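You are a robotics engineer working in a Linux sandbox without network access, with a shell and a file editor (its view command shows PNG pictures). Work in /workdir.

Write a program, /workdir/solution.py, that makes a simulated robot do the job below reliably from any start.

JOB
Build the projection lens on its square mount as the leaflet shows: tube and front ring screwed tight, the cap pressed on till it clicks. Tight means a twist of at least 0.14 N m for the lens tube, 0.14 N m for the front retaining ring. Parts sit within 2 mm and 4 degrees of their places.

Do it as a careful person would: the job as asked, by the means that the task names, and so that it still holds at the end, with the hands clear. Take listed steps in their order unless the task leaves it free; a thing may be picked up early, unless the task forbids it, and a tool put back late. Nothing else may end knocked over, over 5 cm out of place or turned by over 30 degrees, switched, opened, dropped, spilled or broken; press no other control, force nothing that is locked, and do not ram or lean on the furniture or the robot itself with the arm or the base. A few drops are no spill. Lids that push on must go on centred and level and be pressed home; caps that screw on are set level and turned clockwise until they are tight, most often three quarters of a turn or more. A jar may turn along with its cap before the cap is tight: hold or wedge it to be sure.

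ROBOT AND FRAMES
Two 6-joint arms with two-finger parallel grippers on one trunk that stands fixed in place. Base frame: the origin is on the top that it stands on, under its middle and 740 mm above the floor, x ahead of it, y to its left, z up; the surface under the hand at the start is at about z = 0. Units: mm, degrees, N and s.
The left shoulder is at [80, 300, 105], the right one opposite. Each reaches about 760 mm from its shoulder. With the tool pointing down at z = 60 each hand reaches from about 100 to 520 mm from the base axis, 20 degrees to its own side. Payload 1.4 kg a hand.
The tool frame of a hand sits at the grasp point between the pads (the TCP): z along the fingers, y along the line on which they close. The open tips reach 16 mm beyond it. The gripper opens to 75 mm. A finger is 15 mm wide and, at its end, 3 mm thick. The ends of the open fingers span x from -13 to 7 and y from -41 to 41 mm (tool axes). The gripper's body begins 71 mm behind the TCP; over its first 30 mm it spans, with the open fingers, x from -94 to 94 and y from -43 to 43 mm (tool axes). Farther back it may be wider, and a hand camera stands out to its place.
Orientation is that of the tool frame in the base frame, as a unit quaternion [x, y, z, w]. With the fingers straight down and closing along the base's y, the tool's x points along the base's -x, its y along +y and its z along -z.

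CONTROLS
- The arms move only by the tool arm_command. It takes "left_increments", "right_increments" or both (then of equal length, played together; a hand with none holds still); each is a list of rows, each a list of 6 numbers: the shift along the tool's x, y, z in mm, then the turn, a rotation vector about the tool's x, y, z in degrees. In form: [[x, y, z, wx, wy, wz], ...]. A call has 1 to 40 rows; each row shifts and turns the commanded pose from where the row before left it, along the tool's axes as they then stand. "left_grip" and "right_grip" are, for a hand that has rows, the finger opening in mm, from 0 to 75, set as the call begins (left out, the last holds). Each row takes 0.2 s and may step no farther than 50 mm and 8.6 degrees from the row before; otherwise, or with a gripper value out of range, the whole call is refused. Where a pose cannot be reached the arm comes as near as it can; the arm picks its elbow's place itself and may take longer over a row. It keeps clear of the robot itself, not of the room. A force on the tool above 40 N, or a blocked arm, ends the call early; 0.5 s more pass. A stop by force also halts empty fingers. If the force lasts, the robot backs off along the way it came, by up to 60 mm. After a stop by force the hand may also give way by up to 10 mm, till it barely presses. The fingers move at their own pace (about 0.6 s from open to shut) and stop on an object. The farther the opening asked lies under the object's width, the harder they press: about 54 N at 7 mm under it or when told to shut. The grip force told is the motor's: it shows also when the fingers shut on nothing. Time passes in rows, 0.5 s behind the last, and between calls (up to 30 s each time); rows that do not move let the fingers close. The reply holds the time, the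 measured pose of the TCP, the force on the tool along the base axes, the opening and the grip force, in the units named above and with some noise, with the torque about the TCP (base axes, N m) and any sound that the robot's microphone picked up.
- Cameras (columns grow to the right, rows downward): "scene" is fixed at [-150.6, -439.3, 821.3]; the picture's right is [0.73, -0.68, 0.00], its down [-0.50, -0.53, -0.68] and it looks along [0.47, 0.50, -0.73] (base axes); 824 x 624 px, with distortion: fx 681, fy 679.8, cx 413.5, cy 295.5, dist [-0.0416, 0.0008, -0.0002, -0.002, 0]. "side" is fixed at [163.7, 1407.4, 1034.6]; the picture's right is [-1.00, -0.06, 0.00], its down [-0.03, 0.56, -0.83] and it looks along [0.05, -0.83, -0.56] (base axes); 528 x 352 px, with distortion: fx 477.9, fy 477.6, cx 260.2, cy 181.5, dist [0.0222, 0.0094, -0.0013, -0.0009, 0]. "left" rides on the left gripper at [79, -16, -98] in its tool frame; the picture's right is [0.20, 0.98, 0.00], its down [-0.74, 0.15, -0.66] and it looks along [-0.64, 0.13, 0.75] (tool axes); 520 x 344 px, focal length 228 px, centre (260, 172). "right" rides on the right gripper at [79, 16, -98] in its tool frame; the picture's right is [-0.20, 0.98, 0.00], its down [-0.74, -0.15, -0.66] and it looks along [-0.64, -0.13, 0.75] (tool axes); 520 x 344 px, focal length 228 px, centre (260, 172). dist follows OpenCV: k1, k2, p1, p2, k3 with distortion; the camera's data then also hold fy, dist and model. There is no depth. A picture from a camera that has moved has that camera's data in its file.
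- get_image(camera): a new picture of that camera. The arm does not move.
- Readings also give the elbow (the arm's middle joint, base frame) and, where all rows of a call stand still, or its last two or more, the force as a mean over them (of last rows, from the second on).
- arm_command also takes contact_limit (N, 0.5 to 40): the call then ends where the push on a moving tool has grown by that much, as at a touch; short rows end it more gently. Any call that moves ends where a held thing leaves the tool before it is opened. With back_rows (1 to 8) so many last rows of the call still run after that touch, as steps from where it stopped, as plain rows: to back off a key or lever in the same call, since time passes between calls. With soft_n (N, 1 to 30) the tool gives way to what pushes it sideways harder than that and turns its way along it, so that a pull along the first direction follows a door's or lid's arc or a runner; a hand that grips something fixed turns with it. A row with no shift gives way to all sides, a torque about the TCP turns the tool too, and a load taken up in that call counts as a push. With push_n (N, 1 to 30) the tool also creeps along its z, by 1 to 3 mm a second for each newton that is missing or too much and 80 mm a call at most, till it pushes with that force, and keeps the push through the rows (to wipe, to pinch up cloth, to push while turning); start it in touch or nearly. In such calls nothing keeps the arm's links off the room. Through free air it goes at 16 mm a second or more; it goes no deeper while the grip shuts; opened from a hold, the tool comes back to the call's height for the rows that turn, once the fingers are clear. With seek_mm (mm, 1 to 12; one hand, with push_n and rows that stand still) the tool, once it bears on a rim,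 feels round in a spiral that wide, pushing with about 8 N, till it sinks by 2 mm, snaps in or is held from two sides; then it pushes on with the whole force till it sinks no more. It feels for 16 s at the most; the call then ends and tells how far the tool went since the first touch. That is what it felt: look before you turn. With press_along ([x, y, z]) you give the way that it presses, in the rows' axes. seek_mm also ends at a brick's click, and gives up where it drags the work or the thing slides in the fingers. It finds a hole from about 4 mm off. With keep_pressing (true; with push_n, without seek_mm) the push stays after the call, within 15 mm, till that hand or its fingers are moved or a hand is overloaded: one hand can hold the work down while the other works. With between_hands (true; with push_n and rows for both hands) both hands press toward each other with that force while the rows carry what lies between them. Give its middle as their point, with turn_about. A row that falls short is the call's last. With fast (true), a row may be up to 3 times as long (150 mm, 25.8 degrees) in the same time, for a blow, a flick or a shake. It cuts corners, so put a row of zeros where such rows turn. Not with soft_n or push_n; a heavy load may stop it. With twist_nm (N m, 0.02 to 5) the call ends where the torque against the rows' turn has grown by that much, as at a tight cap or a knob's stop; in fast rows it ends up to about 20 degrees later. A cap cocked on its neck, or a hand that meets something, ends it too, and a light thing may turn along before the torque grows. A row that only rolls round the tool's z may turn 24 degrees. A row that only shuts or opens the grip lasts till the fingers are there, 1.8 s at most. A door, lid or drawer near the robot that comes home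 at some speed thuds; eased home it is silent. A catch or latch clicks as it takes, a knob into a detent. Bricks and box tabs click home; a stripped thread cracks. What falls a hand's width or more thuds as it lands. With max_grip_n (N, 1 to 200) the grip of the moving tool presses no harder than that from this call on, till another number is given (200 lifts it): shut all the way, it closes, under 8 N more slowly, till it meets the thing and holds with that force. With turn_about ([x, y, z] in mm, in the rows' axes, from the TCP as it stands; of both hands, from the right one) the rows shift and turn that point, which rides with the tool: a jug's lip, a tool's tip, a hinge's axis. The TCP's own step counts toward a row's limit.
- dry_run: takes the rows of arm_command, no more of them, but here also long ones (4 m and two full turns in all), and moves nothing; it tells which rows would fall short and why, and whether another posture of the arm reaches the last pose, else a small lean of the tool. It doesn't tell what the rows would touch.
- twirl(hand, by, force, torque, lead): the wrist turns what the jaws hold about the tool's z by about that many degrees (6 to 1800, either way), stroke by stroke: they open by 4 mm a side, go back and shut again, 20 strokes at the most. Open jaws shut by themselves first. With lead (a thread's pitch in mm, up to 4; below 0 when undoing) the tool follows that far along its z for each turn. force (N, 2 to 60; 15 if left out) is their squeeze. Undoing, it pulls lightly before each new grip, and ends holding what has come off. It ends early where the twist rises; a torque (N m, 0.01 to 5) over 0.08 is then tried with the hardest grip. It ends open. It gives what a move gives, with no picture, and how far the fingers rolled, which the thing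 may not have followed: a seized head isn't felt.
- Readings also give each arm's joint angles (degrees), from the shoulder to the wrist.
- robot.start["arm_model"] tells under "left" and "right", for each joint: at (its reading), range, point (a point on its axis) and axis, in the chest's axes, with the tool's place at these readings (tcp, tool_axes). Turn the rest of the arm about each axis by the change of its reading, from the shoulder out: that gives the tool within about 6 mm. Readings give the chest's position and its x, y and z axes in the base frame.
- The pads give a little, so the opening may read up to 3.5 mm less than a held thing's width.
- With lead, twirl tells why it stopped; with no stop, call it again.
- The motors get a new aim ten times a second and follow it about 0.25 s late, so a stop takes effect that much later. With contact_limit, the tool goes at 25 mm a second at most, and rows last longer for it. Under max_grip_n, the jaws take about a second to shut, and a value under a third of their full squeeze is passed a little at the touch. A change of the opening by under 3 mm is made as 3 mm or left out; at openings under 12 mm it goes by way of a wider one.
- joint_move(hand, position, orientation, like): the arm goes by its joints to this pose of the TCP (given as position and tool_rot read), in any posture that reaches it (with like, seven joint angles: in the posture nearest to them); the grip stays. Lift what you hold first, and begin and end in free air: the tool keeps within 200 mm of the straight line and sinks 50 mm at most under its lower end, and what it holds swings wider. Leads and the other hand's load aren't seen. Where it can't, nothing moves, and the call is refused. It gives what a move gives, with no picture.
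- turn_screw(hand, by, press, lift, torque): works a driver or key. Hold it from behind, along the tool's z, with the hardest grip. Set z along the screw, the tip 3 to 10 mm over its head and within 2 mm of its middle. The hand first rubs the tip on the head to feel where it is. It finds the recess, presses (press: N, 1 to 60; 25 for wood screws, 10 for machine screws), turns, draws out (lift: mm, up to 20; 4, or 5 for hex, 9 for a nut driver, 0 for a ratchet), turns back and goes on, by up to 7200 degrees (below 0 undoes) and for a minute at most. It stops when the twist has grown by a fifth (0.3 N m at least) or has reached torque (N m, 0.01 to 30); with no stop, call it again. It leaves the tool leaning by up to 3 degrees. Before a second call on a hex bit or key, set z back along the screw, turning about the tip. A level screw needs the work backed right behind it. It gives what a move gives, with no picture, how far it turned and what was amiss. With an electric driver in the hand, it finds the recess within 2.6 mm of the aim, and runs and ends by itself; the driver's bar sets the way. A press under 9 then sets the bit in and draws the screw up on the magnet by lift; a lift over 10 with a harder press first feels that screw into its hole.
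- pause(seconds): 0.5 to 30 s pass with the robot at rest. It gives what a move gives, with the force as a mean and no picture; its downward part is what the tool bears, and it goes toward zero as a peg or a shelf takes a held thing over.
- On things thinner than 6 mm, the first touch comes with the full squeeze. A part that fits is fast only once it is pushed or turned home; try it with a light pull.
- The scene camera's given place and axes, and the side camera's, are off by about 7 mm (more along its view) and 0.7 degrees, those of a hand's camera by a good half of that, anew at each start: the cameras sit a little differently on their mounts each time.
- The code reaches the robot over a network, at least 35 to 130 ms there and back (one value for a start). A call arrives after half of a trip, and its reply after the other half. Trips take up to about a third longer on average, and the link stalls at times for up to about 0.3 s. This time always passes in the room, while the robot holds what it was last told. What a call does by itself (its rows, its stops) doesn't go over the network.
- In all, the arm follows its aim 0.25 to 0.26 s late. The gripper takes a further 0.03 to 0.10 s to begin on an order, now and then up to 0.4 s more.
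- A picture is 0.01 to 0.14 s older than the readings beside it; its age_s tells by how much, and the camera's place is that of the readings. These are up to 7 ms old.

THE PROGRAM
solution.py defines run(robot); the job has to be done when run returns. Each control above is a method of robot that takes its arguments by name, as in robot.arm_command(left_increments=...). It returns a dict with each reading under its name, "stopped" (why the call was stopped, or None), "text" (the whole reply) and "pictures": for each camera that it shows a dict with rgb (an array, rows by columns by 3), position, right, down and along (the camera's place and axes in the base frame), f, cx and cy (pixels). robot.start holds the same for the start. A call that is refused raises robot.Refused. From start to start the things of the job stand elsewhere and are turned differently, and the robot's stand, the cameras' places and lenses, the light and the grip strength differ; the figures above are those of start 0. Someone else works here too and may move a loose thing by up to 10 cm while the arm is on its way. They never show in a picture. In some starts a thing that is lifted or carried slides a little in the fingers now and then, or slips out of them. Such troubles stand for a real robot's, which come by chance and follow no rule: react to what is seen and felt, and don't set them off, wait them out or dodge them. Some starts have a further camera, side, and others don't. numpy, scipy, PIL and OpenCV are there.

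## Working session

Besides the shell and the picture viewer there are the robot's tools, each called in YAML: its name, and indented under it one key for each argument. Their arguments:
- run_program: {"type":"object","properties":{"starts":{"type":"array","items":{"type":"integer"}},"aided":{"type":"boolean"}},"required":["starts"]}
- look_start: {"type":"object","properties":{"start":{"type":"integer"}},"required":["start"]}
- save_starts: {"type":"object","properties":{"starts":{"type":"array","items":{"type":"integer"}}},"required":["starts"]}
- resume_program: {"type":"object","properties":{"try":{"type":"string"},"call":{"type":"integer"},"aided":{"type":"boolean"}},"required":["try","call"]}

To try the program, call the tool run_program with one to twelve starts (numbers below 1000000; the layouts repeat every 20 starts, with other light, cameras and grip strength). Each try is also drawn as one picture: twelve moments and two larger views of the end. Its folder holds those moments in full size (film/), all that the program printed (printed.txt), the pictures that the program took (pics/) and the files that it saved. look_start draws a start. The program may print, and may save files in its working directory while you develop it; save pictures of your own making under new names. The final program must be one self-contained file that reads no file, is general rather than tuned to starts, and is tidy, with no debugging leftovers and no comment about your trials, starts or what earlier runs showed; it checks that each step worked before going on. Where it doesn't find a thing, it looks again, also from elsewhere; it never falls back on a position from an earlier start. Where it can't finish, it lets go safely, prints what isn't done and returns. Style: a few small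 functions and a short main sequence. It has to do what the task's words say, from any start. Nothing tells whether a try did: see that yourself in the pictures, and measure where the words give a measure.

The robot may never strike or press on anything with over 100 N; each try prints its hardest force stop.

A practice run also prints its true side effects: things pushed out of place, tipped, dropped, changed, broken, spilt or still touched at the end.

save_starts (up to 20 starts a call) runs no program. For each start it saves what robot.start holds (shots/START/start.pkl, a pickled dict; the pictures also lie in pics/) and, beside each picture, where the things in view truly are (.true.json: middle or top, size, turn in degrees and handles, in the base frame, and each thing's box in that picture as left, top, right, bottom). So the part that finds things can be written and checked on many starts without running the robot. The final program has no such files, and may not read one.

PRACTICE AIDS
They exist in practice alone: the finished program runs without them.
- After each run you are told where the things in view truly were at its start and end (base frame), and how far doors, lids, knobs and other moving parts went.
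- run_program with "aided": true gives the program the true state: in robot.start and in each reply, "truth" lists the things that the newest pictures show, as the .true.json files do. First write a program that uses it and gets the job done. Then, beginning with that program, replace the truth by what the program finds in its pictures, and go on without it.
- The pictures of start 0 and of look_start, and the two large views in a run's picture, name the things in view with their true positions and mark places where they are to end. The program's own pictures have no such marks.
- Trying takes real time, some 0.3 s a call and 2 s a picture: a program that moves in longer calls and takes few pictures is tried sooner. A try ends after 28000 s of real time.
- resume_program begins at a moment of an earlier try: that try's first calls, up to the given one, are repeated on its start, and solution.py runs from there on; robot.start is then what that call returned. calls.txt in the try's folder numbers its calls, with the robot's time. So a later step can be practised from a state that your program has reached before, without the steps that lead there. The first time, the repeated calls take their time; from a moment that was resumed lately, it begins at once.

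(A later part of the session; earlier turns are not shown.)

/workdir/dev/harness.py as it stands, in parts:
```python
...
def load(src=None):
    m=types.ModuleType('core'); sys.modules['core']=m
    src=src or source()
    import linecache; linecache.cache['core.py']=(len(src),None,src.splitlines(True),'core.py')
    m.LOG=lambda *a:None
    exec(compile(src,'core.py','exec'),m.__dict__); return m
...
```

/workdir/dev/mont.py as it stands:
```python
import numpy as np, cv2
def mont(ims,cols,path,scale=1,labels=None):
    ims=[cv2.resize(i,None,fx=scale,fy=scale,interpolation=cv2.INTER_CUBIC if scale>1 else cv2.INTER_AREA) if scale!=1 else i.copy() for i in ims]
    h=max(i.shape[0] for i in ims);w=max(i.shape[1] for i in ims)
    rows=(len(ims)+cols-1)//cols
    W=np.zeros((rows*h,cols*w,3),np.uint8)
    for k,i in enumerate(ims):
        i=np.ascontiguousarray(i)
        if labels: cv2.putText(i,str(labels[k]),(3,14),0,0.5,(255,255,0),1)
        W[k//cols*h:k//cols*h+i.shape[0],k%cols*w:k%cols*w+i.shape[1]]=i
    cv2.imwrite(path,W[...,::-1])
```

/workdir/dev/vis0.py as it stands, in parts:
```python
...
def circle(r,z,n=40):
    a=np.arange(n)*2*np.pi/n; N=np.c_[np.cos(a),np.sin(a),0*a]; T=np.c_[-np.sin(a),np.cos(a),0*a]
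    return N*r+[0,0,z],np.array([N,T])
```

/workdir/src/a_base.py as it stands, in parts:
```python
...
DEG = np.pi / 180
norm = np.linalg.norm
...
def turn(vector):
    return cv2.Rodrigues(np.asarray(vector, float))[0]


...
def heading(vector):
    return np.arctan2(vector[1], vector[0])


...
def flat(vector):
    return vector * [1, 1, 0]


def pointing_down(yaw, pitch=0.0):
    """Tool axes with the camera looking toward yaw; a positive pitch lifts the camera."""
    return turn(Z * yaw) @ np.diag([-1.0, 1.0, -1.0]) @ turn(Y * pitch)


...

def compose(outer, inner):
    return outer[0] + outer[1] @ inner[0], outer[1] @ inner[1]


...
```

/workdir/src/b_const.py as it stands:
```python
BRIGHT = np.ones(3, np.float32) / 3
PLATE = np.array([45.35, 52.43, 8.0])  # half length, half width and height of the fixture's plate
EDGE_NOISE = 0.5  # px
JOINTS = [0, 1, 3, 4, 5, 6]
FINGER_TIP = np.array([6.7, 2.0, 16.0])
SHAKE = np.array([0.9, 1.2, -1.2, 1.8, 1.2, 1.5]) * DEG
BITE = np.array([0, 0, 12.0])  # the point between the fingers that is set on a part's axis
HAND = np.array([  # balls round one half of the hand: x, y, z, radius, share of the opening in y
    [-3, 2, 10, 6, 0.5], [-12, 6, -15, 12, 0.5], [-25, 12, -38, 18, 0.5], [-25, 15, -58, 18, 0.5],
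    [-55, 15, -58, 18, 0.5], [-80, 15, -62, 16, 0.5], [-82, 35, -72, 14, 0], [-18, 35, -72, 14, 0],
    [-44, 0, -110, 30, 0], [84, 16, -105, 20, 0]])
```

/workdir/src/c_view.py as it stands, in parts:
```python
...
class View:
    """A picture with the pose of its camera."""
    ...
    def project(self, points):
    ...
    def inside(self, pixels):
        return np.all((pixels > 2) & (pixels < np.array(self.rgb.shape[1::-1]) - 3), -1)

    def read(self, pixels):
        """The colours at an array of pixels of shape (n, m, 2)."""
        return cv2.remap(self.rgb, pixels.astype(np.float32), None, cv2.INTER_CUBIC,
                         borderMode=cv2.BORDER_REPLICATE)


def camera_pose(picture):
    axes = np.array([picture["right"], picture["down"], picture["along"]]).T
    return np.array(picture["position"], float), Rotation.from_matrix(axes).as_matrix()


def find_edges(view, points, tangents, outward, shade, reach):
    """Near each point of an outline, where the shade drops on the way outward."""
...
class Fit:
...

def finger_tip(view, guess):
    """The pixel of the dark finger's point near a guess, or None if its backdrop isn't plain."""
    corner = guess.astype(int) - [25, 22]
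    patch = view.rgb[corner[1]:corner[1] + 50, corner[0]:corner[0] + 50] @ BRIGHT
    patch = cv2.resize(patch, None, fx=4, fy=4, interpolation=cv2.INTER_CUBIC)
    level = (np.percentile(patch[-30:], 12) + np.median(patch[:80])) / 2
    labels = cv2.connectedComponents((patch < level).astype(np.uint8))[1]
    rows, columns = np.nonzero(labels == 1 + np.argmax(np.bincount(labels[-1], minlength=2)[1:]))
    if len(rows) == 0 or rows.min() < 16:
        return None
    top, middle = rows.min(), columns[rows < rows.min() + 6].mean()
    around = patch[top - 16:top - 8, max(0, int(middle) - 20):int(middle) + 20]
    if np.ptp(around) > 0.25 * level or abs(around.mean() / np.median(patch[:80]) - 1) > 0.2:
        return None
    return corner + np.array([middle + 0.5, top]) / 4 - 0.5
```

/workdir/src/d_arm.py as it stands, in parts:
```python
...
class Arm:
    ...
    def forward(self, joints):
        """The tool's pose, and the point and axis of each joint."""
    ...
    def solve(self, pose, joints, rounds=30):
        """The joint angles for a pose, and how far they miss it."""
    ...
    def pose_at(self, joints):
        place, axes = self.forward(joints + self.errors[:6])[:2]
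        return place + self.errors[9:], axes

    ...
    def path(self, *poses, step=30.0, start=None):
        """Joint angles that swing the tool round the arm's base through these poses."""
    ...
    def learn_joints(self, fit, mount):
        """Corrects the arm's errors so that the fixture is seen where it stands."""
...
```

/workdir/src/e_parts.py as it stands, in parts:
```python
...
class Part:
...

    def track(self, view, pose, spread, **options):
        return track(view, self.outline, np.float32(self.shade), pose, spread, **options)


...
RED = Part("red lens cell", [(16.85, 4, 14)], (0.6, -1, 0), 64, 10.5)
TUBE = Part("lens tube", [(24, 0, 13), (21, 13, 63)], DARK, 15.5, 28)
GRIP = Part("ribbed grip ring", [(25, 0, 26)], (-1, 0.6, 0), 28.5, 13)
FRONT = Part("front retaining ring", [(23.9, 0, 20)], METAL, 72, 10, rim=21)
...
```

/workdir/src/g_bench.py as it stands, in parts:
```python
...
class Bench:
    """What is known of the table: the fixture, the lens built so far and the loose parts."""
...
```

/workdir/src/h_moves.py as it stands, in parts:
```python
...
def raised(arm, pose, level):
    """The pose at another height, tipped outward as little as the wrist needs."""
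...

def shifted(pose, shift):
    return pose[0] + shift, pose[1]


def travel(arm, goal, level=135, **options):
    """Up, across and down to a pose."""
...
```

run_program:
  starts: [22,23,24,25,26,27,29,32,33,36,37,39]
  aided: true

```text
start 22: the program ran to its end; ended at 74 s after 67 calls; force stops 0; side effects: none; picture: runs/022_start22/film.png
truly, at the start (base frame, mm): blue lens cell middle [102.0, -111.0, 8.0], turned 7.0 degrees; spacer ring middle [220.0, -258.0, 8.0], turned -105.0 degrees; gold lens cell middle [198.0, 216.0, 9.0], turned 113.0 degrees; aperture stop middle [173.0, -90.0, 7.0], turned -122.0 degrees; red lens cell middle [302.0, -76.0, 7.0], turned -121.0 degrees; ribbed grip ring middle [162.0, 120.0, 13.0], turned -69.0 degrees; lens tube middle [221.0, -494.0, 23.0], turned 138.0 degrees; front retaining ring middle [173.0, -345.0, 10.0], turned -117.0 degrees; orange dust cap middle [297.0, 23.0, 6.0], turned -108.0 degrees; sealed lens paper pack middle [560.0, 230.0, 23.0], turned -85.0 degrees; lens leaflet middle [496.0, -87.0, 133.0], turned -86.0 degrees; square lens mount middle [230.0, -160.0, 16.0], turned -90.0 degrees; dust blower middle [565.0, -510.0, 66.0], turned -90.0 degrees; rework bin middle [560.0, 620.0, 38.0], turned -90.0 degrees
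truly, at the end (base frame, mm): blue lens cell middle [102.0, -111.0, 8.0], turned 7.0 degrees; spacer ring middle [220.0, -258.0, 8.0], turned -105.0 degrees; gold lens cell middle [198.0, 216.0, 9.0], turned 113.0 degrees; aperture stop middle [173.0, -90.0, 7.0], turned -122.0 degrees; red lens cell middle [302.0, -76.0, 7.0], turned -121.0 degrees; ribbed grip ring middle [162.0, 120.0, 13.0], turned -69.0 degrees; lens tube middle [221.0, -494.0, 23.0], turned 138.0 degrees; front retaining ring middle [173.0, -345.0, 10.0], turned -117.0 degrees; orange dust cap middle [297.0, 23.0, 6.0], turned -108.0 degrees; square lens mount middle [230.0, -160.0, 16.0], turned -90.0 degrees; dust blower middle [565.0, -510.0, 66.0], turned -90.0 degrees; sealed lens paper pack middle [560.0, 230.0, 23.0], turned -85.0 degrees; rework bin middle [560.0, 620.0, 38.0], turned -90.0 degrees; lens leaflet middle [496.0, -87.0, 133.0], turned -86.0 degrees

start 23: the program ran to its end; ended at 58 s after 57 calls; force stops 0; side effects: none; picture: runs/022_start23/film.png
truly, at the start (base frame, mm): blue lens cell middle [166.0, -73.0, 8.0], turned -117.0 degrees; spacer ring middle [322.0, -402.0, 8.0], turned 7.0 degrees; gold lens cell middle [398.0, -67.0, 9.0], turned -15.0 degrees; aperture stop middle [290.0, -310.0, 7.0], turned 173.0 degrees; red lens cell middle [401.0, 214.0, 7.0], turned 29.0 degrees; ribbed grip ring middle [261.0, 65.0, 13.0], turned -60.0 degrees; lens tube middle [314.0, -520.0, 23.0], turned 91.0 degrees; front retaining ring middle [143.0, -340.0, 10.0], turned -91.0 degrees; orange dust cap middle [328.0, -42.0, 6.0], turned -78.0 degrees; lens leaflet middle [572.0, -190.0, 133.0], turned -89.0 degrees; square lens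 mount middle [280.0, -160.0, 16.0], turned -90.0 degrees; sealed lens paper pack middle [610.0, 230.0, 23.0], turned -85.0 degrees; dust blower middle [615.0, -510.0, 66.0], turned -90.0 degrees; rework bin middle [610.0, 620.0, 38.0], turned -90.0 degrees
truly, at the end (base frame, mm): blue lens cell middle [166.0, -73.0, 8.0], turned -117.0 degrees; spacer ring middle [322.0, -402.0, 8.0], turned 7.0 degrees; gold lens cell middle [398.0, -67.0, 9.0], turned -15.0 degrees; aperture stop middle [290.0, -310.0, 7.0], turned 173.0 degrees; red lens cell middle [401.0, 214.0, 7.0], turned 29.0 degrees; ribbed grip ring middle [261.0, 65.0, 13.0], turned -60.0 degrees; lens tube middle [314.0, -520.0, 23.0], turned 91.0 degrees; front retaining ring middle [143.0, -340.0, 10.0], turned -91.0 degrees; orange dust cap middle [328.0, -42.0, 6.0], turned -78.0 degrees; square lens mount middle [280.0, -160.0, 16.0], turned -90.0 degrees; sealed lens paper pack middle [610.0, 230.0, 23.0], turned -85.0 degrees; lens leaflet middle [572.0, -190.0, 133.0], turned -89.0 degrees

start 24: the program ran to its end; ended at 53 s after 57 calls; force stops 0; side effects: none; picture: runs/022_start24/film.png
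truly, at the start (base frame, mm): blue lens cell middle [327.0, 154.0, 8.0], turned -29.0 degrees; spacer ring middle [399.0, -302.0, 8.0], turned -97.0 degrees; gold lens cell middle [222.0, -341.0, 9.0], turned 151.0 degrees; aperture stop middle [380.0, -191.0, 7.0], turned 135.0 degrees; red lens cell middle [122.0, -114.0, 7.0], turned 45.0 degrees; ribbed grip ring middle [369.0, 67.0, 13.0], turned -74.0 degrees; lens tube middle [380.0, -543.0, 23.0], turned -93.0 degrees; front retaining ring middle [180.0, -426.0, 10.0], turned -117.0 degrees; orange dust cap middle [220.0, -40.0, 6.0], turned -70.0 degrees; lens leaflet middle [561.0, -288.0, 133.0], turned -99.0 degrees; square lens mount middle [280.0, -210.0, 16.0], turned -90.0 degrees; sealed lens paper pack middle [610.0, 180.0, 23.0], turned -85.0 degrees; dust blower middle [615.0, -560.0, 66.0], turned -90.0 degrees; rework bin middle [610.0, 570.0, 38.0], turned -90.0 degrees
truly, at the end (base frame, mm): blue lens cell middle [327.0, 154.0, 8.0], turned -29.0 degrees; spacer ring middle [399.0, -302.0, 8.0], turned -97.0 degrees; gold lens cell middle [222.0, -341.0, 9.0], turned 151.0 degrees; aperture stop middle [380.0, -191.0, 7.0], turned 135.0 degrees; red lens cell middle [122.0, -114.0, 7.0], turned 45.0 degrees; ribbed grip ring middle [369.0, 67.0, 13.0], turned -74.0 degrees; lens tube middle [380.0, -543.0, 23.0], turned -93.0 degrees; front retaining ring middle [180.0, -426.0, 10.0], turned -117.0 degrees; orange dust cap middle [220.0, -40.0, 6.0], turned -70.0 degrees; square lens mount middle [280.0, -210.0, 16.0], turned -90.0 degrees; rework bin middle [610.0, 570.0, 38.0], turned -90.0 degrees; bare prism middle [307.0, 800.0, 10.0], turned -95.0 degrees; mounted prism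 middle [240.0, 808.0, 10.0], turned 6.0 degrees; sealed lens paper pack middle [610.0, 180.0, 23.0], turned -85.0 degrees

start 25: the program ran to its end; ended at 72 s after 67 calls; force stops 0; side effects: none; picture: runs/022_start25/film.png
truly, at the start (base frame, mm): blue lens cell middle [366.0, 69.0, 8.0], turned 19.0 degrees; spacer ring middle [272.0, -229.0, 8.0], turned -87.0 degrees; gold lens cell middle [403.0, -185.0, 9.0], turned -107.0 degrees; aperture stop middle [197.0, -152.0, 7.0], turned -132.0 degrees; red lens cell middle [267.0, 182.0, 7.0], turned 135.0 degrees; ribbed grip ring middle [418.0, 197.0, 13.0], turned 25.0 degrees; lens tube middle [461.0, -450.0, 23.0], turned -9.0 degrees; front retaining ring middle [255.0, -337.0, 10.0], turned -112.0 degrees; orange dust cap middle [434.0, 12.0, 6.0], turned 0.0 degrees; square lens mount middle [330.0, -110.0, 16.0], turned -90.0 degrees; sealed lens paper pack middle [660.0, 280.0, 23.0], turned -85.0 degrees; lens leaflet middle [603.0, -51.0, 133.0], turned -96.0 degrees; dust blower middle [665.0, -460.0, 66.0], turned -90.0 degrees
truly, at the end (base frame, mm): blue lens cell middle [366.0, 69.0, 8.0], turned 19.0 degrees; spacer ring middle [272.0, -229.0, 8.0], turned -87.0 degrees; gold lens cell middle [403.0, -185.0, 9.0], turned -107.0 degrees; aperture stop middle [197.0, -152.0, 7.0], turned -132.0 degrees; red lens cell middle [267.0, 182.0, 7.0], turned 135.0 degrees; ribbed grip ring middle [418.0, 197.0, 13.0], turned 25.0 degrees; lens tube middle [461.0, -450.0, 23.0], turned -9.0 degrees; front retaining ring middle [255.0, -337.0, 10.0], turned -112.0 degrees; orange dust cap middle [434.0, 12.0, 6.0], turned 0.0 degrees; square lens mount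 middle [330.0, -110.0, 16.0], turned -90.0 degrees; dust blower middle [665.0, -460.0, 66.0], turned -90.0 degrees; sealed lens paper pack middle [660.0, 280.0, 23.0], turned -85.0 degrees

start 26: the program ran to its end; ended at 71 s after 67 calls; force stops 0; side effects: none; picture: runs/022_start26/film.png
truly, at the start (base frame, mm): blue lens cell middle [269.0, 24.0, 8.0], turned 136.0 degrees; spacer ring middle [446.0, -382.0, 8.0], turned -172.0 degrees; gold lens cell middle [256.0, -44.0, 9.0], turned 84.0 degrees; aperture stop middle [413.0, -112.0, 7.0], turned 80.0 degrees; red lens cell middle [334.0, -57.0, 7.0], turned -31.0 degrees; ribbed grip ring middle [438.0, 127.0, 13.0], turned -94.0 degrees; lens tube middle [316.0, -459.0, 23.0], turned -95.0 degrees; front retaining ring middle [442.0, -241.0, 10.0], turned -79.0 degrees; orange dust cap middle [465.0, 2.0, 6.0], turned -74.0 degrees; square lens mount middle [330.0, -160.0, 16.0], turned -90.0 degrees; lens leaflet middle [624.0, -113.0, 133.0], turned -88.0 degrees; sealed lens paper pack middle [660.0, 230.0, 23.0], turned -85.0 degrees; dust blower middle [665.0, -510.0, 66.0], turned -90.0 degrees; rework bin middle [660.0, 620.0, 38.0], turned -90.0 degrees
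truly, at the end (base frame, mm): blue lens cell middle [269.0, 24.0, 8.0], turned 136.0 degrees; spacer ring middle [446.0, -382.0, 8.0], turned -172.0 degrees; gold lens cell middle [256.0, -44.0, 9.0], turned 84.0 degrees; aperture stop middle [413.0, -112.0, 7.0], turned 80.0 degrees; red lens cell middle [334.0, -57.0, 7.0], turned -31.0 degrees; ribbed grip ring middle [438.0, 127.0, 13.0], turned -94.0 degrees; lens tube middle [316.0, -459.0, 23.0], turned -95.0 degrees; front retaining ring middle [442.0, -241.0, 10.0], turned -79.0 degrees; orange dust cap middle [465.0, 2.0, 6.0], turned -74.0 degrees; square lens mount middle [330.0, -160.0, 16.0], turned -90.0 degrees; dust blower middle [665.0, -510.0, 66.0], turned -90.0 degrees

start 27: the program ran to its end; ended at 68 s after 67 calls; force stops 0; side effects: none; picture: runs/022_start27/film.png
truly, at the start (base frame, mm): blue lens cell middle [288.0, -26.0, 8.0], turned -117.0 degrees; spacer ring middle [418.0, -307.0, 8.0], turned 108.0 degrees; gold lens cell middle [308.0, -202.0, 9.0], turned 12.0 degrees; aperture stop middle [202.0, -382.0, 7.0], turned -97.0 degrees; red lens cell middle [289.0, 214.0, 7.0], turned -133.0 degrees; ribbed grip ring middle [414.0, 131.0, 13.0], turned 100.0 degrees; lens tube middle [466.0, -436.0, 23.0], turned -129.0 degrees; front retaining ring middle [431.0, -232.0, 10.0], turned -100.0 degrees; orange dust cap middle [408.0, -28.0, 6.0], turned 21.0 degrees; square lens mount middle [330.0, -110.0, 16.0], turned -90.0 degrees; sealed lens paper pack middle [660.0, 280.0, 23.0], turned -85.0 degrees; lens leaflet middle [610.0, -86.0, 133.0], turned -96.0 degrees; dust blower middle [665.0, -460.0, 66.0], turned -90.0 degrees
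truly, at the end (base frame, mm): blue lens cell middle [288.0, -26.0, 8.0], turned -117.0 degrees; spacer ring middle [418.0, -307.0, 8.0], turned 108.0 degrees; gold lens cell middle [308.0, -202.0, 9.0], turned 12.0 degrees; aperture stop middle [202.0, -382.0, 7.0], turned -97.0 degrees; red lens cell middle [289.0, 214.0, 7.0], turned -133.0 degrees; ribbed grip ring middle [414.0, 131.0, 13.0], turned 100.0 degrees; lens tube middle [466.0, -436.0, 23.0], turned -129.0 degrees; front retaining ring middle [431.0, -232.0, 10.0], turned -100.0 degrees; orange dust cap middle [408.0, -28.0, 6.0], turned 21.0 degrees; square lens mount middle [330.0, -110.0, 16.0], turned -90.0 degrees; dust blower middle [665.0, -460.0, 66.0], turned -90.0 degrees; sealed lens paper pack middle [660.0, 280.0, 23.0], turned -85.0 degrees

start 29: the program ran to its end; ended at 71 s after 67 calls; force stops 0; side effects: none; picture: runs/022_start29/film.png
truly, at the start (base frame, mm): blue lens cell middle [255.0, 182.0, 8.0], turned 90.0 degrees; spacer ring middle [392.0, -170.0, 8.0], turned -33.0 degrees; gold lens cell middle [365.0, -41.0, 9.0], turned 35.0 degrees; aperture stop middle [456.0, -31.0, 7.0], turned -40.0 degrees; red lens cell middle [184.0, 135.0, 7.0], turned -23.0 degrees; ribbed grip ring middle [368.0, 380.0, 13.0], turned 2.0 degrees; lens tube middle [352.0, -251.0, 23.0], turned 47.0 degrees; front retaining ring middle [253.0, -65.0, 10.0], turned -76.0 degrees; orange dust cap middle [447.0, 216.0, 6.0], turned -58.0 degrees; dust blower middle [665.0, -310.0, 66.0], turned -90.0 degrees; square lens mount middle [330.0, 40.0, 16.0], turned -90.0 degrees; sealed lens paper pack middle [660.0, 430.0, 23.0], turned -85.0 degrees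; lens leaflet middle [615.0, -25.0, 133.0], turned -91.0 degrees
truly, at the end (base frame, mm): blue lens cell middle [255.0, 182.0, 8.0], turned 90.0 degrees; spacer ring middle [392.0, -170.0, 8.0], turned -33.0 degrees; gold lens cell middle [365.0, -41.0, 9.0], turned 35.0 degrees; aperture stop middle [456.0, -31.0, 7.0], turned -40.0 degrees; red lens cell middle [184.0, 135.0, 7.0], turned -23.0 degrees; ribbed grip ring middle [368.0, 380.0, 13.0], turned 2.0 degrees; lens tube middle [352.0, -251.0, 23.0], turned 47.0 degrees; front retaining ring middle [253.0, -65.0, 10.0], turned -76.0 degrees; orange dust cap middle [447.0, 216.0, 6.0], turned -58.0 degrees; square lens mount middle [330.0, 40.0, 16.0], turned -90.0 degrees; sealed lens paper pack middle [660.0, 430.0, 23.0], turned -85.0 degrees; dust blower middle [665.0, -310.0, 66.0], turned -90.0 degrees

start 32: the program ran to its end; ended at 68 s after 67 calls; force stops 0; side effects: none; picture: runs/022_start32/film.png
truly, at the start (base frame, mm): blue lens cell middle [237.0, 160.0, 8.0], turned 81.0 degrees; spacer ring middle [347.0, -118.0, 8.0], turned -80.0 degrees; gold lens cell middle [162.0, -23.0, 9.0], turned 131.0 degrees; aperture stop middle [447.0, 120.0, 7.0], turned 81.0 degrees; red lens cell middle [383.0, 19.0, 7.0], turned 153.0 degrees; ribbed grip ring middle [382.0, 375.0, 13.0], turned -117.0 degrees; lens tube middle [444.0, -159.0, 32.0], turned -101.0 degrees; front retaining ring middle [265.0, -42.0, 10.0], turned -87.0 degrees; orange dust cap middle [374.0, 234.0, 6.0], turned -133.0 degrees; square lens mount middle [330.0, 140.0, 16.0], turned -90.0 degrees; lens leaflet middle [608.0, 121.0, 133.0], turned -85.0 degrees; dust blower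 middle [665.0, -210.0, 66.0], turned -90.0 degrees; sealed lens paper pack middle [660.0, 530.0, 23.0], turned -85.0 degrees
truly, at the end (base frame, mm): blue lens cell middle [237.0, 160.0, 8.0], turned 81.0 degrees; spacer ring middle [347.0, -118.0, 8.0], turned -80.0 degrees; gold lens cell middle [162.0, -23.0, 9.0], turned 131.0 degrees; aperture stop middle [447.0, 120.0, 7.0], turned 81.0 degrees; red lens cell middle [383.0, 19.0, 7.0], turned 153.0 degrees; ribbed grip ring middle [382.0, 375.0, 13.0], turned -117.0 degrees; lens tube middle [444.0, -159.0, 32.0], turned -101.0 degrees; front retaining ring middle [265.0, -42.0, 10.0], turned -87.0 degrees; orange dust cap middle [374.0, 234.0, 6.0], turned -133.0 degrees; square lens mount middle [330.0, 140.0, 16.0], turned -90.0 degrees; sealed lens paper pack middle [660.0, 530.0, 23.0], turned -85.0 degrees; lens leaflet middle [608.0, 121.0, 133.0], turned -85.0 degrees

start 33: the program ran to its end; ended at 73 s after 67 calls; force stops 0; side effects: none; picture: runs/022_start33/film.png
truly, at the start (base frame, mm): blue lens cell middle [362.0, -130.0, 8.0], turned -122.0 degrees; spacer ring middle [407.0, -196.0, 8.0], turned 150.0 degrees; gold lens cell middle [529.0, 236.0, 9.0], turned -102.0 degrees; aperture stop middle [398.0, 7.0, 7.0], turned 2.0 degrees; red lens cell middle [196.0, 189.0, 7.0], turned -100.0 degrees; ribbed grip ring middle [430.0, 213.0, 13.0], turned -95.0 degrees; lens tube middle [265.0, -332.0, 23.0], turned -51.0 degrees; front retaining ring middle [272.0, -221.0, 10.0], turned -16.0 degrees; orange dust cap middle [277.0, 29.0, 6.0], turned -127.0 degrees; square lens mount middle [330.0, -60.0, 16.0], turned -90.0 degrees; sealed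 lens paper pack middle [660.0, 330.0, 23.0], turned -85.0 degrees; lens leaflet middle [621.0, -89.0, 133.0], turned -82.0 degrees; dust blower middle [665.0, -410.0, 66.0], turned -90.0 degrees
truly, at the end (base frame, mm): blue lens cell middle [362.0, -130.0, 8.0], turned -122.0 degrees; spacer ring middle [407.0, -196.0, 8.0], turned 150.0 degrees; gold lens cell middle [529.0, 236.0, 9.0], turned -102.0 degrees; aperture stop middle [398.0, 7.0, 7.0], turned 2.0 degrees; red lens cell middle [196.0, 189.0, 7.0], turned -100.0 degrees; ribbed grip ring middle [430.0, 213.0, 13.0], turned -95.0 degrees; lens tube middle [265.0, -332.0, 23.0], turned -51.0 degrees; front retaining ring middle [272.0, -221.0, 10.0], turned -16.0 degrees; orange dust cap middle [277.0, 29.0, 6.0], turned -127.0 degrees; square lens mount middle [330.0, -60.0, 16.0], turned -90.0 degrees; dust blower middle [665.0, -410.0, 66.0], turned -90.0 degrees; sealed lens paper pack middle [660.0, 330.0, 23.0], turned -85.0 degrees

start 36: the program ran to its end; ended at 74 s after 67 calls; force stops 0; side effects: none; picture: runs/022_start36/film.png
truly, at the start (base frame, mm): blue lens cell middle [124.0, -99.0, 8.0], turned -20.0 degrees; spacer ring middle [272.0, -165.0, 8.0], turned -88.0 degrees; gold lens cell middle [224.0, 345.0, 9.0], turned -94.0 degrees; aperture stop middle [332.0, -453.0, 7.0], turned -50.0 degrees; red lens cell middle [225.0, 127.0, 7.0], turned 85.0 degrees; ribbed grip ring middle [182.0, 213.0, 13.0], turned -54.0 degrees; lens tube middle [254.0, -338.0, 23.0], turned 82.0 degrees; front retaining ring middle [164.0, -218.0, 10.0], turned -127.0 degrees; orange dust cap middle [348.0, 6.0, 6.0], turned -132.0 degrees; sealed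 lens paper pack middle [560.0, 330.0, 23.0], turned -85.0 degrees; lens leaflet middle [525.0, -148.0, 133.0], turned -96.0 degrees; dust blower middle [565.0, -410.0, 66.0], turned -90.0 degrees; square lens mount middle [230.0, -60.0, 16.0], turned -90.0 degrees
truly, at the end (base frame, mm): blue lens cell middle [124.0, -99.0, 8.0], turned -20.0 degrees; spacer ring middle [272.0, -165.0, 8.0], turned -88.0 degrees; gold lens cell middle [224.0, 345.0, 9.0], turned -94.0 degrees; aperture stop middle [332.0, -453.0, 7.0], turned -50.0 degrees; red lens cell middle [225.0, 127.0, 7.0], turned 85.0 degrees; ribbed grip ring middle [182.0, 213.0, 13.0], turned -54.0 degrees; lens tube middle [254.0, -338.0, 23.0], turned 82.0 degrees; front retaining ring middle [164.0, -218.0, 10.0], turned -127.0 degrees; orange dust cap middle [348.0, 6.0, 6.0], turned -132.0 degrees; dust blower middle [565.0, -410.0, 66.0], turned -90.0 degrees; sealed lens paper pack middle [560.0, 330.0, 23.0], turned -85.0 degrees; lens leaflet middle [525.0, -148.0, 133.0], turned -96.0 degrees; square lens mount middle [230.0, -60.0, 16.0], turned -90.0 degrees; rework bin middle [560.0, 720.0, 38.0], turned -90.0 degrees

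start 37: the program ran to its end; ended at 72 s after 67 calls; force stops 0; side effects: none; picture: runs/022_start37/film.png
truly, at the start (base frame, mm): blue lens cell middle [246.0, 170.0, 8.0], turned -28.0 degrees; spacer ring middle [421.0, -179.0, 8.0], turned -57.0 degrees; gold lens cell middle [315.0, 38.0, 9.0], turned 138.0 degrees; aperture stop middle [375.0, -389.0, 7.0], turned -120.0 degrees; red lens cell middle [159.0, -25.0, 7.0], turned 87.0 degrees; ribbed grip ring middle [379.0, 308.0, 13.0], turned -105.0 degrees; lens tube middle [236.0, -268.0, 32.0], turned -91.0 degrees; front retaining ring middle [306.0, -136.0, 10.0], turned -115.0 degrees; orange dust cap middle [416.0, 70.0, 6.0], turned 99.0 degrees; square lens mount middle [330.0, -60.0, 16.0], turned -90.0 degrees; sealed lens paper pack middle [660.0, 330.0, 23.0], turned -85.0 degrees; dust blower middle [665.0, -410.0, 66.0], turned -90.0 degrees; lens leaflet middle [611.0, -47.0, 133.0], turned -96.0 degrees
truly, at the end (base frame, mm): blue lens cell middle [246.0, 170.0, 8.0], turned -28.0 degrees; spacer ring middle [421.0, -179.0, 8.0], turned -57.0 degrees; gold lens cell middle [315.0, 38.0, 9.0], turned 138.0 degrees; aperture stop middle [375.0, -389.0, 7.0], turned -120.0 degrees; red lens cell middle [159.0, -25.0, 7.0], turned 87.0 degrees; ribbed grip ring middle [379.0, 308.0, 13.0], turned -105.0 degrees; lens tube middle [236.0, -268.0, 32.0], turned -91.0 degrees; front retaining ring middle [306.0, -136.0, 10.0], turned -115.0 degrees; orange dust cap middle [416.0, 70.0, 6.0], turned 99.0 degrees; square lens mount middle [330.0, -60.0, 16.0], turned -90.0 degrees; dust blower middle [665.0, -410.0, 66.0], turned -90.0 degrees; sealed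 lens paper pack middle [660.0, 330.0, 23.0], turned -85.0 degrees

start 39: the program ran to its end; ended at 70 s after 67 calls; force stops 0; side effects: none; picture: runs/022_start39/film.png
truly, at the start (base frame, mm): blue lens cell middle [145.0, -182.0, 8.0], turned -10.0 degrees; spacer ring middle [265.0, -262.0, 8.0], turned -128.0 degrees; gold lens cell middle [92.0, 60.0, 9.0], turned 138.0 degrees; aperture stop middle [366.0, -131.0, 7.0], turned -108.0 degrees; red lens cell middle [338.0, -284.0, 7.0], turned 95.0 degrees; ribbed grip ring middle [233.0, 95.0, 13.0], turned 168.0 degrees; lens tube middle [293.0, -460.0, 32.0], turned -115.0 degrees; front retaining ring middle [183.0, -243.0, 10.0], turned -92.0 degrees; orange dust cap middle [394.0, -43.0, 6.0], turned 48.0 degrees; square lens mount middle [280.0, -160.0, 16.0], turned -90.0 degrees; lens leaflet middle [573.0, -158.0, 133.0], turned -95.0 degrees; sealed lens paper pack middle [610.0, 230.0, 23.0], turned -85.0 degrees; dust blower middle [615.0, -510.0, 66.0], turned -90.0 degrees; rework bin middle [610.0, 620.0, 38.0], turned -90.0 degrees
truly, at the end (base frame, mm): blue lens cell middle [145.0, -182.0, 8.0], turned -10.0 degrees; spacer ring middle [265.0, -262.0, 8.0], turned -128.0 degrees; gold lens cell middle [92.0, 60.0, 9.0], turned 138.0 degrees; aperture stop middle [366.0, -131.0, 7.0], turned -108.0 degrees; red lens cell middle [338.0, -284.0, 7.0], turned 95.0 degrees; ribbed grip ring middle [233.0, 95.0, 13.0], turned 168.0 degrees; lens tube middle [293.0, -460.0, 32.0], turned -115.0 degrees; front retaining ring middle [183.0, -243.0, 10.0], turned -92.0 degrees; orange dust cap middle [394.0, -43.0, 6.0], turned 48.0 degrees; square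 lens mount middle [280.0, -160.0, 16.0], turned -90.0 degrees; dust blower middle [615.0, -510.0, 66.0], turned -90.0 degrees; lens leaflet middle [573.0, -158.0, 133.0], turned -95.0 degrees; sealed lens paper pack middle [610.0, 230.0, 23.0], turned -85.0 degrees; rework bin middle [610.0, 620.0, 38.0], turned -90.0 degrees
```

```bash
cd /workdir; for d in runs/022*; do echo $d $(grep -v "^ " $d/log.txt | tail -2| cut -c1-150); done; python - <<'E'
import sys,pickle; sys.path.insert(0,'/workdir/dev')
from mont import mont
D=pickle.load(open('runs/022_start26/data.pkl','rb'))['data']
mont([d['pic']['rgb'] for d in D[1:]],5,'/tmp/m.png',0.68,[d['side'][0]+d['tag'] for d in D[1:]])
E
```

```text
runs/022_start22
runs/022_start23 Refused: row 1 steps farther than a row can; nothing moved
runs/022_start24 Refused: row 1 steps farther than a row can; nothing moved
runs/022_start25
runs/022_start26
runs/022_start27
runs/022_start29
runs/022_start32 [37 p11 40s] TEXT ['the right forearm leant on something, up to 28 N'] [39 p12 42s] TEXT ['the right forearm leant on something, up to 23 N']
runs/022_start33
runs/022_start36
runs/022_start37
runs/022_start39
```

View /tmp/m.png

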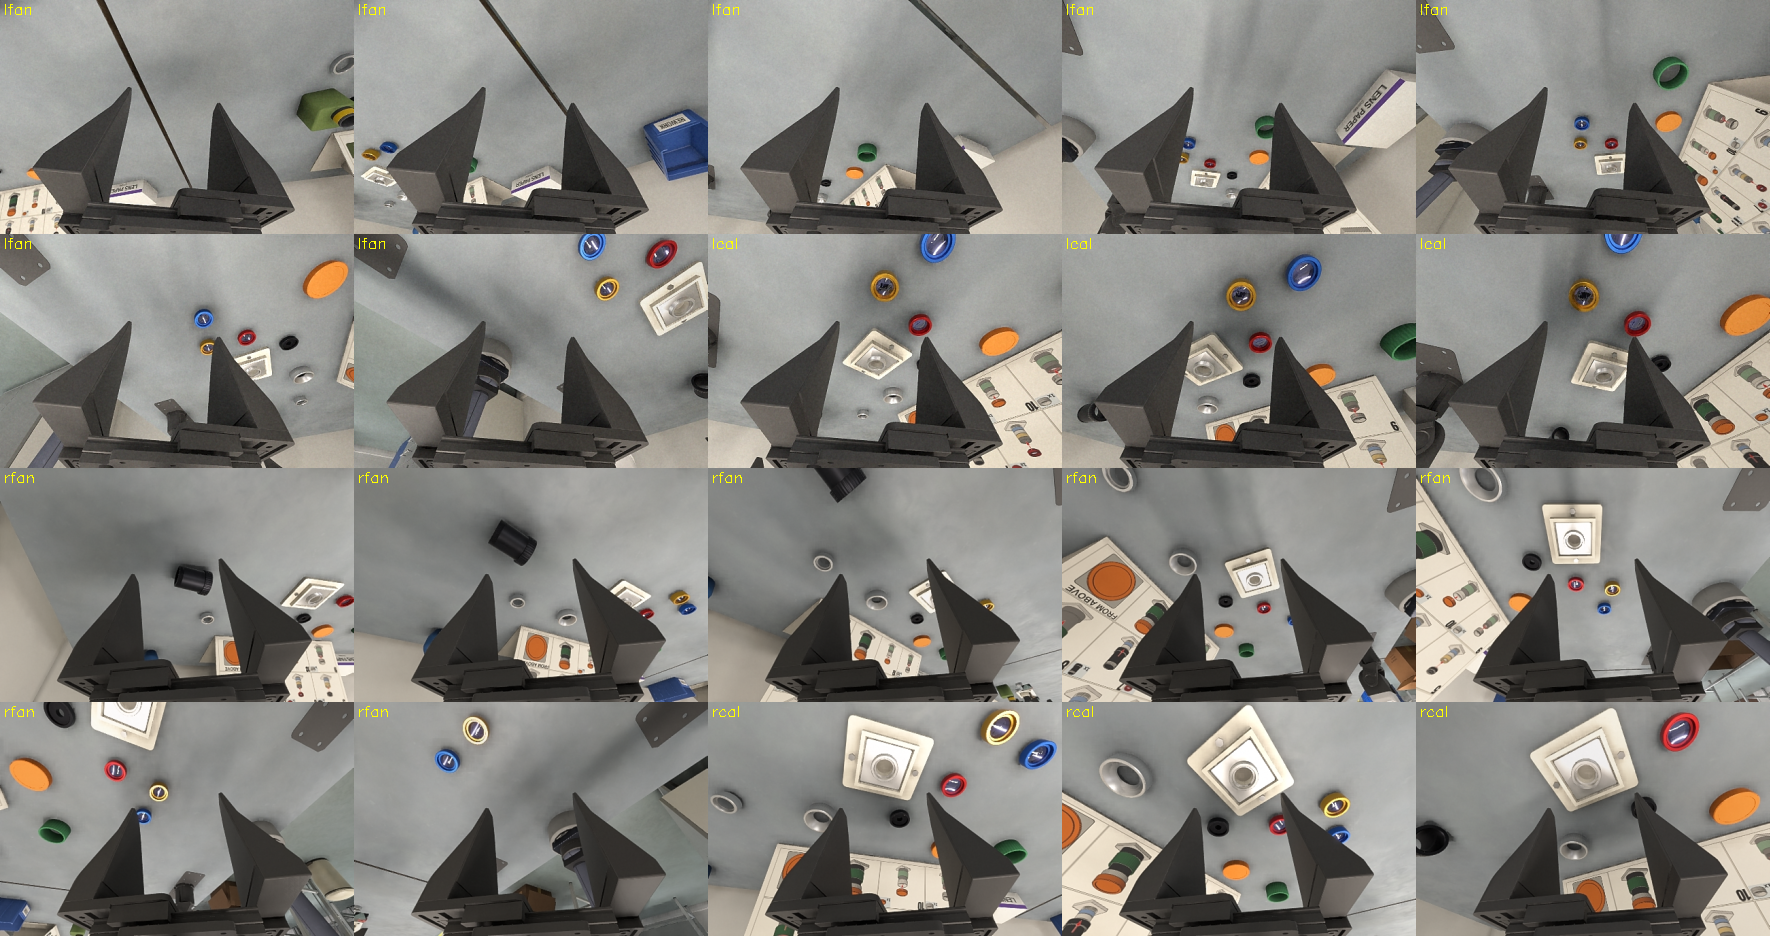

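```bash
cd /workdir; cat > /tmp/a.py <<'E'
import sys; sys.path.insert(0,'/workdir/dev')
from harness import *
C=load(); globals().update({k:v for k,v in C.__dict__.items() if k[0]!='_'})
P=pickle.load(open('runs/022_start23/data.pkl','rb'))
class R: start=P['start']
B=Bench(R); A=B.arms[1]; d=P['data'][-1]; print(d['tag'],d['side']); A.aim=d['joints']
mount=(flat(np.array(d['truth']['square lens mount']['centre'])),np.eye(3))
d=mount[0]-A.base; az=heading(d); r=min(norm(d)+10,400)
print(A.aim/DEG); print(np.array(A.path(raised(A,(A.base+d/norm(d)*r,pointing_down(az)),110)))/DEG)
# wall contact
P=pickle.load(open('runs/022_start32/data.pkl','rb'))
for d in P['data'][11:13]:
    print(d['joints']/DEG, A.forward(d['joints'])[2], A.forward(d['joints'])[0])
E
python /tmp/a.py
```

```text
fan right
[ 73.82   2.16  93.23  84.6   89.2  -71.39]
[[ 70.97   3.01  93.32  83.65  89.26 -65.56]
 [ 68.03   3.85  93.41  82.72  89.32 -59.83]
 [ 65.02   4.65  93.53  81.81  89.39 -54.16]
 [ 61.95   5.41  93.68  80.9   89.45 -48.56]
 [ 58.82   6.12  93.87  80.    89.51 -43.03]
 [ 55.63   6.77  94.12  79.1   89.57 -37.54]
 [ 52.41   7.36  94.43  78.21  89.63 -32.09]
 [ 49.14   7.88  94.8   77.31  89.69 -26.69]
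 [ 45.84   8.33  95.26  76.41  89.75 -21.32]
 [ 42.52   8.7   95.8   75.5   89.82 -15.97]
 [ 39.18   9.    96.42  74.58  89.88 -10.64]
 [ 35.83   9.21  97.14  73.65  89.94  -5.32]
 [ 32.47   9.35  97.94  72.72  90.    -0.  ]]
[-38.75   2.8   93.33  85.96  89.79 -70.81] [[  60.1  -299.9    64.3 ]
 [  75.71 -312.4   105.2 ]
 [  85.77 -320.5   368.92]
 [ 280.73 -476.98  402.44]
 [ 309.38 -500.    327.07]
 [ 277.69 -474.36  293.24]] [ 237.01 -494.36  162.7 ]
[-26.72   2.81  93.19  84.93  89.66 -71.5 ] [[  60.1  -299.9    64.3 ]
 [  77.98 -308.87  105.2 ]
 [  89.52 -314.71  368.92]
 [ 312.74 -427.08  403.06]
 [ 346.93 -444.32  328.46]
 [ 311.25 -426.09  293.81]] [ 278.52 -455.46  162.8 ]
```

```bash
cd /workdir; python - <<'E'
p='src/c_view.py'; s=open(p).read()
a=s.index('def track('); b=s.index('def finger_tip')
s=s[:a]+'''def track(view, shape, pose, spread, reaches=(6, 4, 3, 2, 2, 1.5)):
    """Moves a pose till the shape's outline lies on the edges of the picture.

    spread is how far the pose may be off: three shifts and three turns, along the base axes.
    """
    prior, moved = np.diag(1 / np.square(spread)), np.zeros(6)
    for reach in reaches:
        points, tangents, outward = edges_at(view, shape, pose)
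        normals, shift, strength = find_edges(view, points, tangents, outward, shape.shade, reach)
        pixels = view.project(points)
        slope = np.stack([np.sum((view.project(points + 0.1 * axis) - pixels) * normals, 1) * 10
                          for axis in (X, Y, Z)], 1)
        slope = np.hstack([slope, np.cross(points - pose[0], slope)])
        clear = np.clip(strength / max(4.0, 0.4 * np.percentile(strength, 70)), 0, 1) ** 2
        step = np.zeros(6)
        for scale in reach * np.array([1, 0.5, 0.3, 0.22, 0.22]):
            weight = clear / (1 + ((shift - slope @ step) / scale) ** 2) ** 2 / EDGE_NOISE ** 2
            information = slope.T @ (slope * weight[:, None])
            step = np.linalg.solve(information + prior, slope.T @ (weight * shift) - prior @ moved)
        moved += step
        pose = pose[0] + step[:3], turn(step[3:]) @ pose[1]
    return Fit(pose, information, float(np.mean(clear * (np.abs(shift - slope @ step) < 0.7))))


def edges_at(view, shape, pose):
    points, tangents, outward = shape.outline(pose[1].T @ (view.eye - pose[0]))
    return pose[0] + points @ pose[1].T, tangents @ pose[1].T, outward @ pose[1].T


def slide(view, shape, poses, slack):
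    """Of these poses, each slid over the table by up to slack, the one that fits best."""
    steps = np.arange(-slack, slack + 1, 1.5)
    shifts = np.stack(np.meshgrid(steps, steps, [0.0]), -1).reshape(-1, 1, 3)
    tries = []
    for pose in poses:
        points, _, outward = edges_at(view, shape, pose)
        inner, outer = (view.read(view.project(shifts + points + way * outward)) @ shape.shade
                        for way in (-1.7, 2.0))
        scores = np.clip(inner - outer, -10, 40).mean(1)
        tries.append((scores.max(), shifted(pose, shifts[scores.argmax(), 0])))
    return max(tries, key=lambda pair: pair[0])[1]


def likely_spots(view, points, outward, shade, count):
    """The places on the table where a level outline fits the picture best."""
    plan, seen = view.plan(points[0, 2])
    kernel = np.zeros((61, 61), np.float32)
    for way, sign in ((-1.5, 1), (3.0, -1)):
        cells = np.rint((points + way * outward) / GRID_STEP).astype(int) + 30
        np.add.at(kernel, (cells[:, 1], cells[:, 0]), sign / len(points))
    scores = cv2.GaussianBlur(cv2.filter2D(plan @ shade, -1, kernel), (0, 0), 0.7) * seen
    peaks = (scores == cv2.dilate(scores, np.ones((13, 13)))) & (scores > 4)
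    order = np.argsort(-scores[peaks])[:count]
    return list(zip(scores[peaks][order], GRID[peaks][order]))


'''+s[b:]
s=s.replace('''

def camera_pose''','''
    def plan(self, level):
        """The picture laid flat on the table's grid at a height, and where it holds."""
        pixels = self.project(GRID + level * Z)
        steep = norm(GRID - flat(self.eye), axis=-1) < 1.7 * self.eye[2]
        return self.read(pixels), self.inside(pixels) & steep


def camera_pose''',1)
open(p,'w').write(s)
p='src/a_base.py'; s=open(p).read()
s=s.replace('''def compose(''','''def shifted(pose, shift):
    return pose[0] + shift, pose[1]


def compose(''')
open(p,'w').write(s)
p='src/h_moves.py'; s=open(p).read()
s=s.replace('''def shifted(pose, shift):
    return pose[0] + shift, pose[1]


''','')
open(p,'w').write(s)
p='src/b_const.py'; s=open(p).read()
s=s.replace("EDGE_NOISE","GRID_STEP = 2.5\nGRID = np.stack(np.meshgrid(np.arange(30, 620, GRID_STEP), np.arange(-680, 680, GRID_STEP), [0.0]), -1)[:, :, 0]\nEDGE_NOISE",1)
open(p,'w').write(s)
p='src/e_parts.py'; s=open(p).read()
s=s.replace('''    def track(self, view, pose, spread, **options):
        return track(view, self.outline, np.float32(self.shade), pose, spread, **options)
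''','''    def lying(self, spot, yaw):
        """Its pose on its side, with its top toward yaw."""
        slope = (self.radius - self.walls[-1][0]) / (0.8 * self.height)
        axes = turn(Z * yaw) @ turn(Y * (np.pi / 2 + slope))
        return spot + Z * (self.radius - 0.3 * slope * self.height) - axes[:, 2] * self.height / 2, axes


class Fixture:
    """The pale plate that holds the mount."""

    shade = BRIGHT

    @staticmethod
    def outline(eye=None):
        along = np.linspace(-1, 1, 20)[:, None]
        sides = [(sign * out, side) for sign in (1, -1) for out, side in ((X, Y), (Y, X))]
        points = [out * (PLATE @ np.abs(out)) + along * side * (PLATE @ side - 9) + PLATE * Z
                  for out, side in sides]
        return (np.vstack(points), np.repeat([side for _, side in sides], len(along), 0),
                np.repeat([out for out, _ in sides], len(along), 0))
''')
s=s.replace('[(24, 0, 13), (21, 13, 63)]','[(24.5, 0, 13.3), (21.1, 13.3, 63)]').replace('[(25, 0, 26)]','[(25.4, 0, 26)]')
open(p,'w').write(s)
E
cat > src/f_find.py <<'E'
# ---------------------------------------------------------------- finding

def find_fixture(view, guess, slack):
    spread = [slack / 2] * 3 + [0.12 * slack * DEG] * 3
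    return track(view, Fixture, slide(view, Fixture, [guess], slack), spread)


def search_fixture(view):
    """The best fit of the fixture anywhere in a picture, or None."""
    points, _, outward = Fixture.outline()
    spots = [(score, (spot, axes)) for axes in map(turn, np.arange(-90, 90, 10)[:, None] * DEG * Z)
             for score, spot in likely_spots(view, points @ axes.T, outward @ axes.T, BRIGHT, 1)]
    fits = [track(view, Fixture, pose, [15] * 3 + [4 * DEG] * 3)
            for _, pose in sorted(spots, key=lambda pair: -pair[0])[:4]]
    return max(fits, key=lambda fit: fit.match, default=None)


E
cat > dev/offl.py <<'E'
import sys; sys.path.insert(0,'/workdir/dev')
from harness import *
from mont import mont
C=load(); globals().update({k:v for k,v in C.__dict__.items() if k[0]!='_'})
def dataset(path):
    P=pickle.load(open(path,'rb'))
    class R: start=P['start']
    B=Bench(R); T={}
    for d in P['data']: T.update(d['truth'])
    for d in P['data']:
        if d['tag']!='scene':
            d['arm']=A=B.arms[d['side']=='right']; A.camera_shifts=d['shifts']
    return B,P['data'],T
def view_of(d):
    if d['tag']=='scene': return View(d['pic'])
    A=d['arm']; return View(d['pic'],compose(A.pose_at(d['joints']),A.camera))
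E
cat > /tmp/a.py <<'E'
import sys; sys.path.insert(0,'/workdir/dev')
from offl import *
for p in sorted(glob.glob('runs/022*/data.pkl')):
    B,D,T=dataset(p); m=flat(np.array(T['square lens mount']['centre'])); t0=time.time(); out=[]
    for d in D:
        if d['tag']=='cal': continue
        f=search_fixture(view_of(d))
        out.append('-' if f is None else ('%d'%(100*f.match) if norm(f.pose[0]-m)<60 and abs(heading(f.pose[1][:,0]))<.3 else 'x%d'%(100*f.match)))
    print(p[14:16],' '.join(f'{o:>4}' for o in out),round(time.time()-t0,1))
E
python /tmp/a.py
```

```text
22  100  x50  x75  x52  x50  100   55   97  x20   93  100   76  100  x57  x50 4.6
23  100  x50  x38  x32  x35  100  x30   98   76   88  x59   88  100  x33  x34 4.7
24  100  x38  x40  x30  x32  x38  x35   98   98   83   49   96   66  x58  x50 4.6
25  x43  x28  x45  x43  x30  100   74  100  x50  x35  x43  100  100   56  x28 4.4
26  100  x50  x33  x49  x36  100   62   80  100  x54  x53  100  100   47  x28 4.3
27  x47  x30  x53  x44  x42  100   60  100  x64  x41  x45  100  100   63  x28 4.5
29  x43  x26  x44  x45   98   94   96  x48  x30  x50  x31   98   85   81   55 4.3
32  100   98  x37   43   99   97   63  x28  x34  x32  x40  x50  100   47   71 4.5
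33  100  x29  x35  x27  100  100   70   87  x42  x47  x35   93   98   97  x32 4.5
36  100  x39  x43  x60  x50   98   68  100  x37   89   62  x50   70  100   82 4.5
37   99  x33  x40  x29  100   98   79   71  x29  x42  x52   86   82   92  x29 4.5
39  100  x27  x31  x33  x36  100  x49   97   91   83   51   88  100   53  x32 4.4
```

```bash
cd /workdir; cat >> dev/offl.py <<'E'
def calibrated(path):
    B,D,T=dataset(path); B.mount=m=(flat(np.array(T['square lens mount']['centre'])),np.eye(3))
    for A in B.arms:
        k=0
        for d in sorted([d for d in D if d.get('arm') is A],key=lambda d:d['tag']):
            A.joints=d['joints']; f=find_fixture(view_of(d),m,36 if k==0 else 10)
            if f.match>(.6 if d['tag']=='cal' else .85): A.learn_joints(f,m); k+=1
    return B,D,T
E
cat > /tmp/a.py <<'E'
import sys; sys.path.insert(0,'/workdir/dev')
from offl import *
F=[]
for p in sorted(glob.glob('runs/022*/data.pkl')):
    B,D,T=calibrated(p); t0=time.time()
    for i,d in enumerate(D):
        v=view_of(d); plan,seen=v.plan(0)
        if not seen.any(): continue
        table=np.median(plan[seen],0)
        for P in PARTS:
            t=T[P.name]; c=flat(np.array(t['centre']))
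            for lie in ((0,1) if P is TUBE else (0,)):
                pts,_,out=P.outline(Z*1e4) if P.rim else arc(P.walls[-1][0]+lie*3,P.height if not lie else 30,1)
                for sc,spot in likely_spots(v,pts,flat(out),P.shade,3):
                    poses=[P.lying(spot,y*DEG) for y in range(0,360,20)] if lie else [(spot,np.eye(3))]
                    f=track(v,P,slide(v,P,poses,12 if lie else 7.5),[6,6,3,.005,.005,.2],(4,3,2,1.5))
                    mid=f.pose[0]+f.pose[1][:,2]*P.height/2
                    e,_,o=edges_at(v,P,f.pose)
                    if P.rim: e,o=e[:48],o[:48]
                    inn=v.read(v.project(e-1.7*o)[None])[0]; 
                    ring=arc(P.radius+8+lie*12,0,1)[0]+flat(mid)
                    rb=v.read(v.project(e+6*o)[None])[0]
                    true=norm(flat(mid)-c)<(22 if d['tag']=='scene' else 14) and (t['tilt']>45)==bool(lie)
                    F.append(dict(run=p[14:16],i=i,part=P.name,lie=lie,true=true,sc=sc,match=f.match,inn=np.median(inn,0),out=np.median(rb,0),table=table,mid=mid,c=c,tag=d['tag'],vis=v.inside(v.project(e)).mean(),dist=norm(v.eye-mid),yaw=heading(f.pose[1][:,2])/DEG,tyaw=t['yaw'],eye=v.eye,mount=B.mount[0],px=v.project(mid)))
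    print(p,time.time()-t0)
pickle.dump(F,open('/tmp/F.pkl','wb'))
E
python /tmp/a.py | tail -1; cat > /tmp/b.py <<'E'
import pickle,numpy as np,cv2
F=pickle.load(open('/tmp/F.pkl','rb'))
names=list(dict.fromkeys((f['part'],f['lie']) for f in F))
W=np.full((2*3*250//2*1+250,1750,3),255,np.uint8)
W=np.full((1000,1750,3),255,np.uint8)
for k,n in enumerate(names):
    ox,oy=k%5*350,k//5*500
    cv2.putText(W,n[0]+str(n[1]),(ox+5,oy+15),0,.5,(0,0,0),1); cv2.rectangle(W,(ox,oy),(ox+349,oy+249),(0,0,0)); cv2.rectangle(W,(ox,oy+250),(ox+349,oy+499),(0,0,0))
    cv2.line(W,(ox+175,oy),(ox+175,oy+500),(200,200,200)); cv2.line(W,(ox,oy+125),(ox+350,oy+125),(200,200,200))
    for tr in (False,True):
      for f in F:
        if (f['part'],f['lie'])!=n or f['true']!=tr: continue
        l=np.log(f['inn'].clip(0)+10)-np.log(f['out'].clip(0)+10); col=(0,160,0) if tr else (0,0,255)
        if f['match']>.55: cv2.circle(W,(int(ox+175+(l[0]-l[1])*90),int(oy+125-(l[2]-l[1])*70)),2,col,-1)
        cv2.circle(W,(int(ox+175+l.mean()*90),int(oy+495-f['match']*240)),2,col,-1)
cv2.imwrite('/tmp/m.png',W)
E
python /tmp/b.py
```

```text
runs/022_start39/data.pkl 10.767877101898193
```

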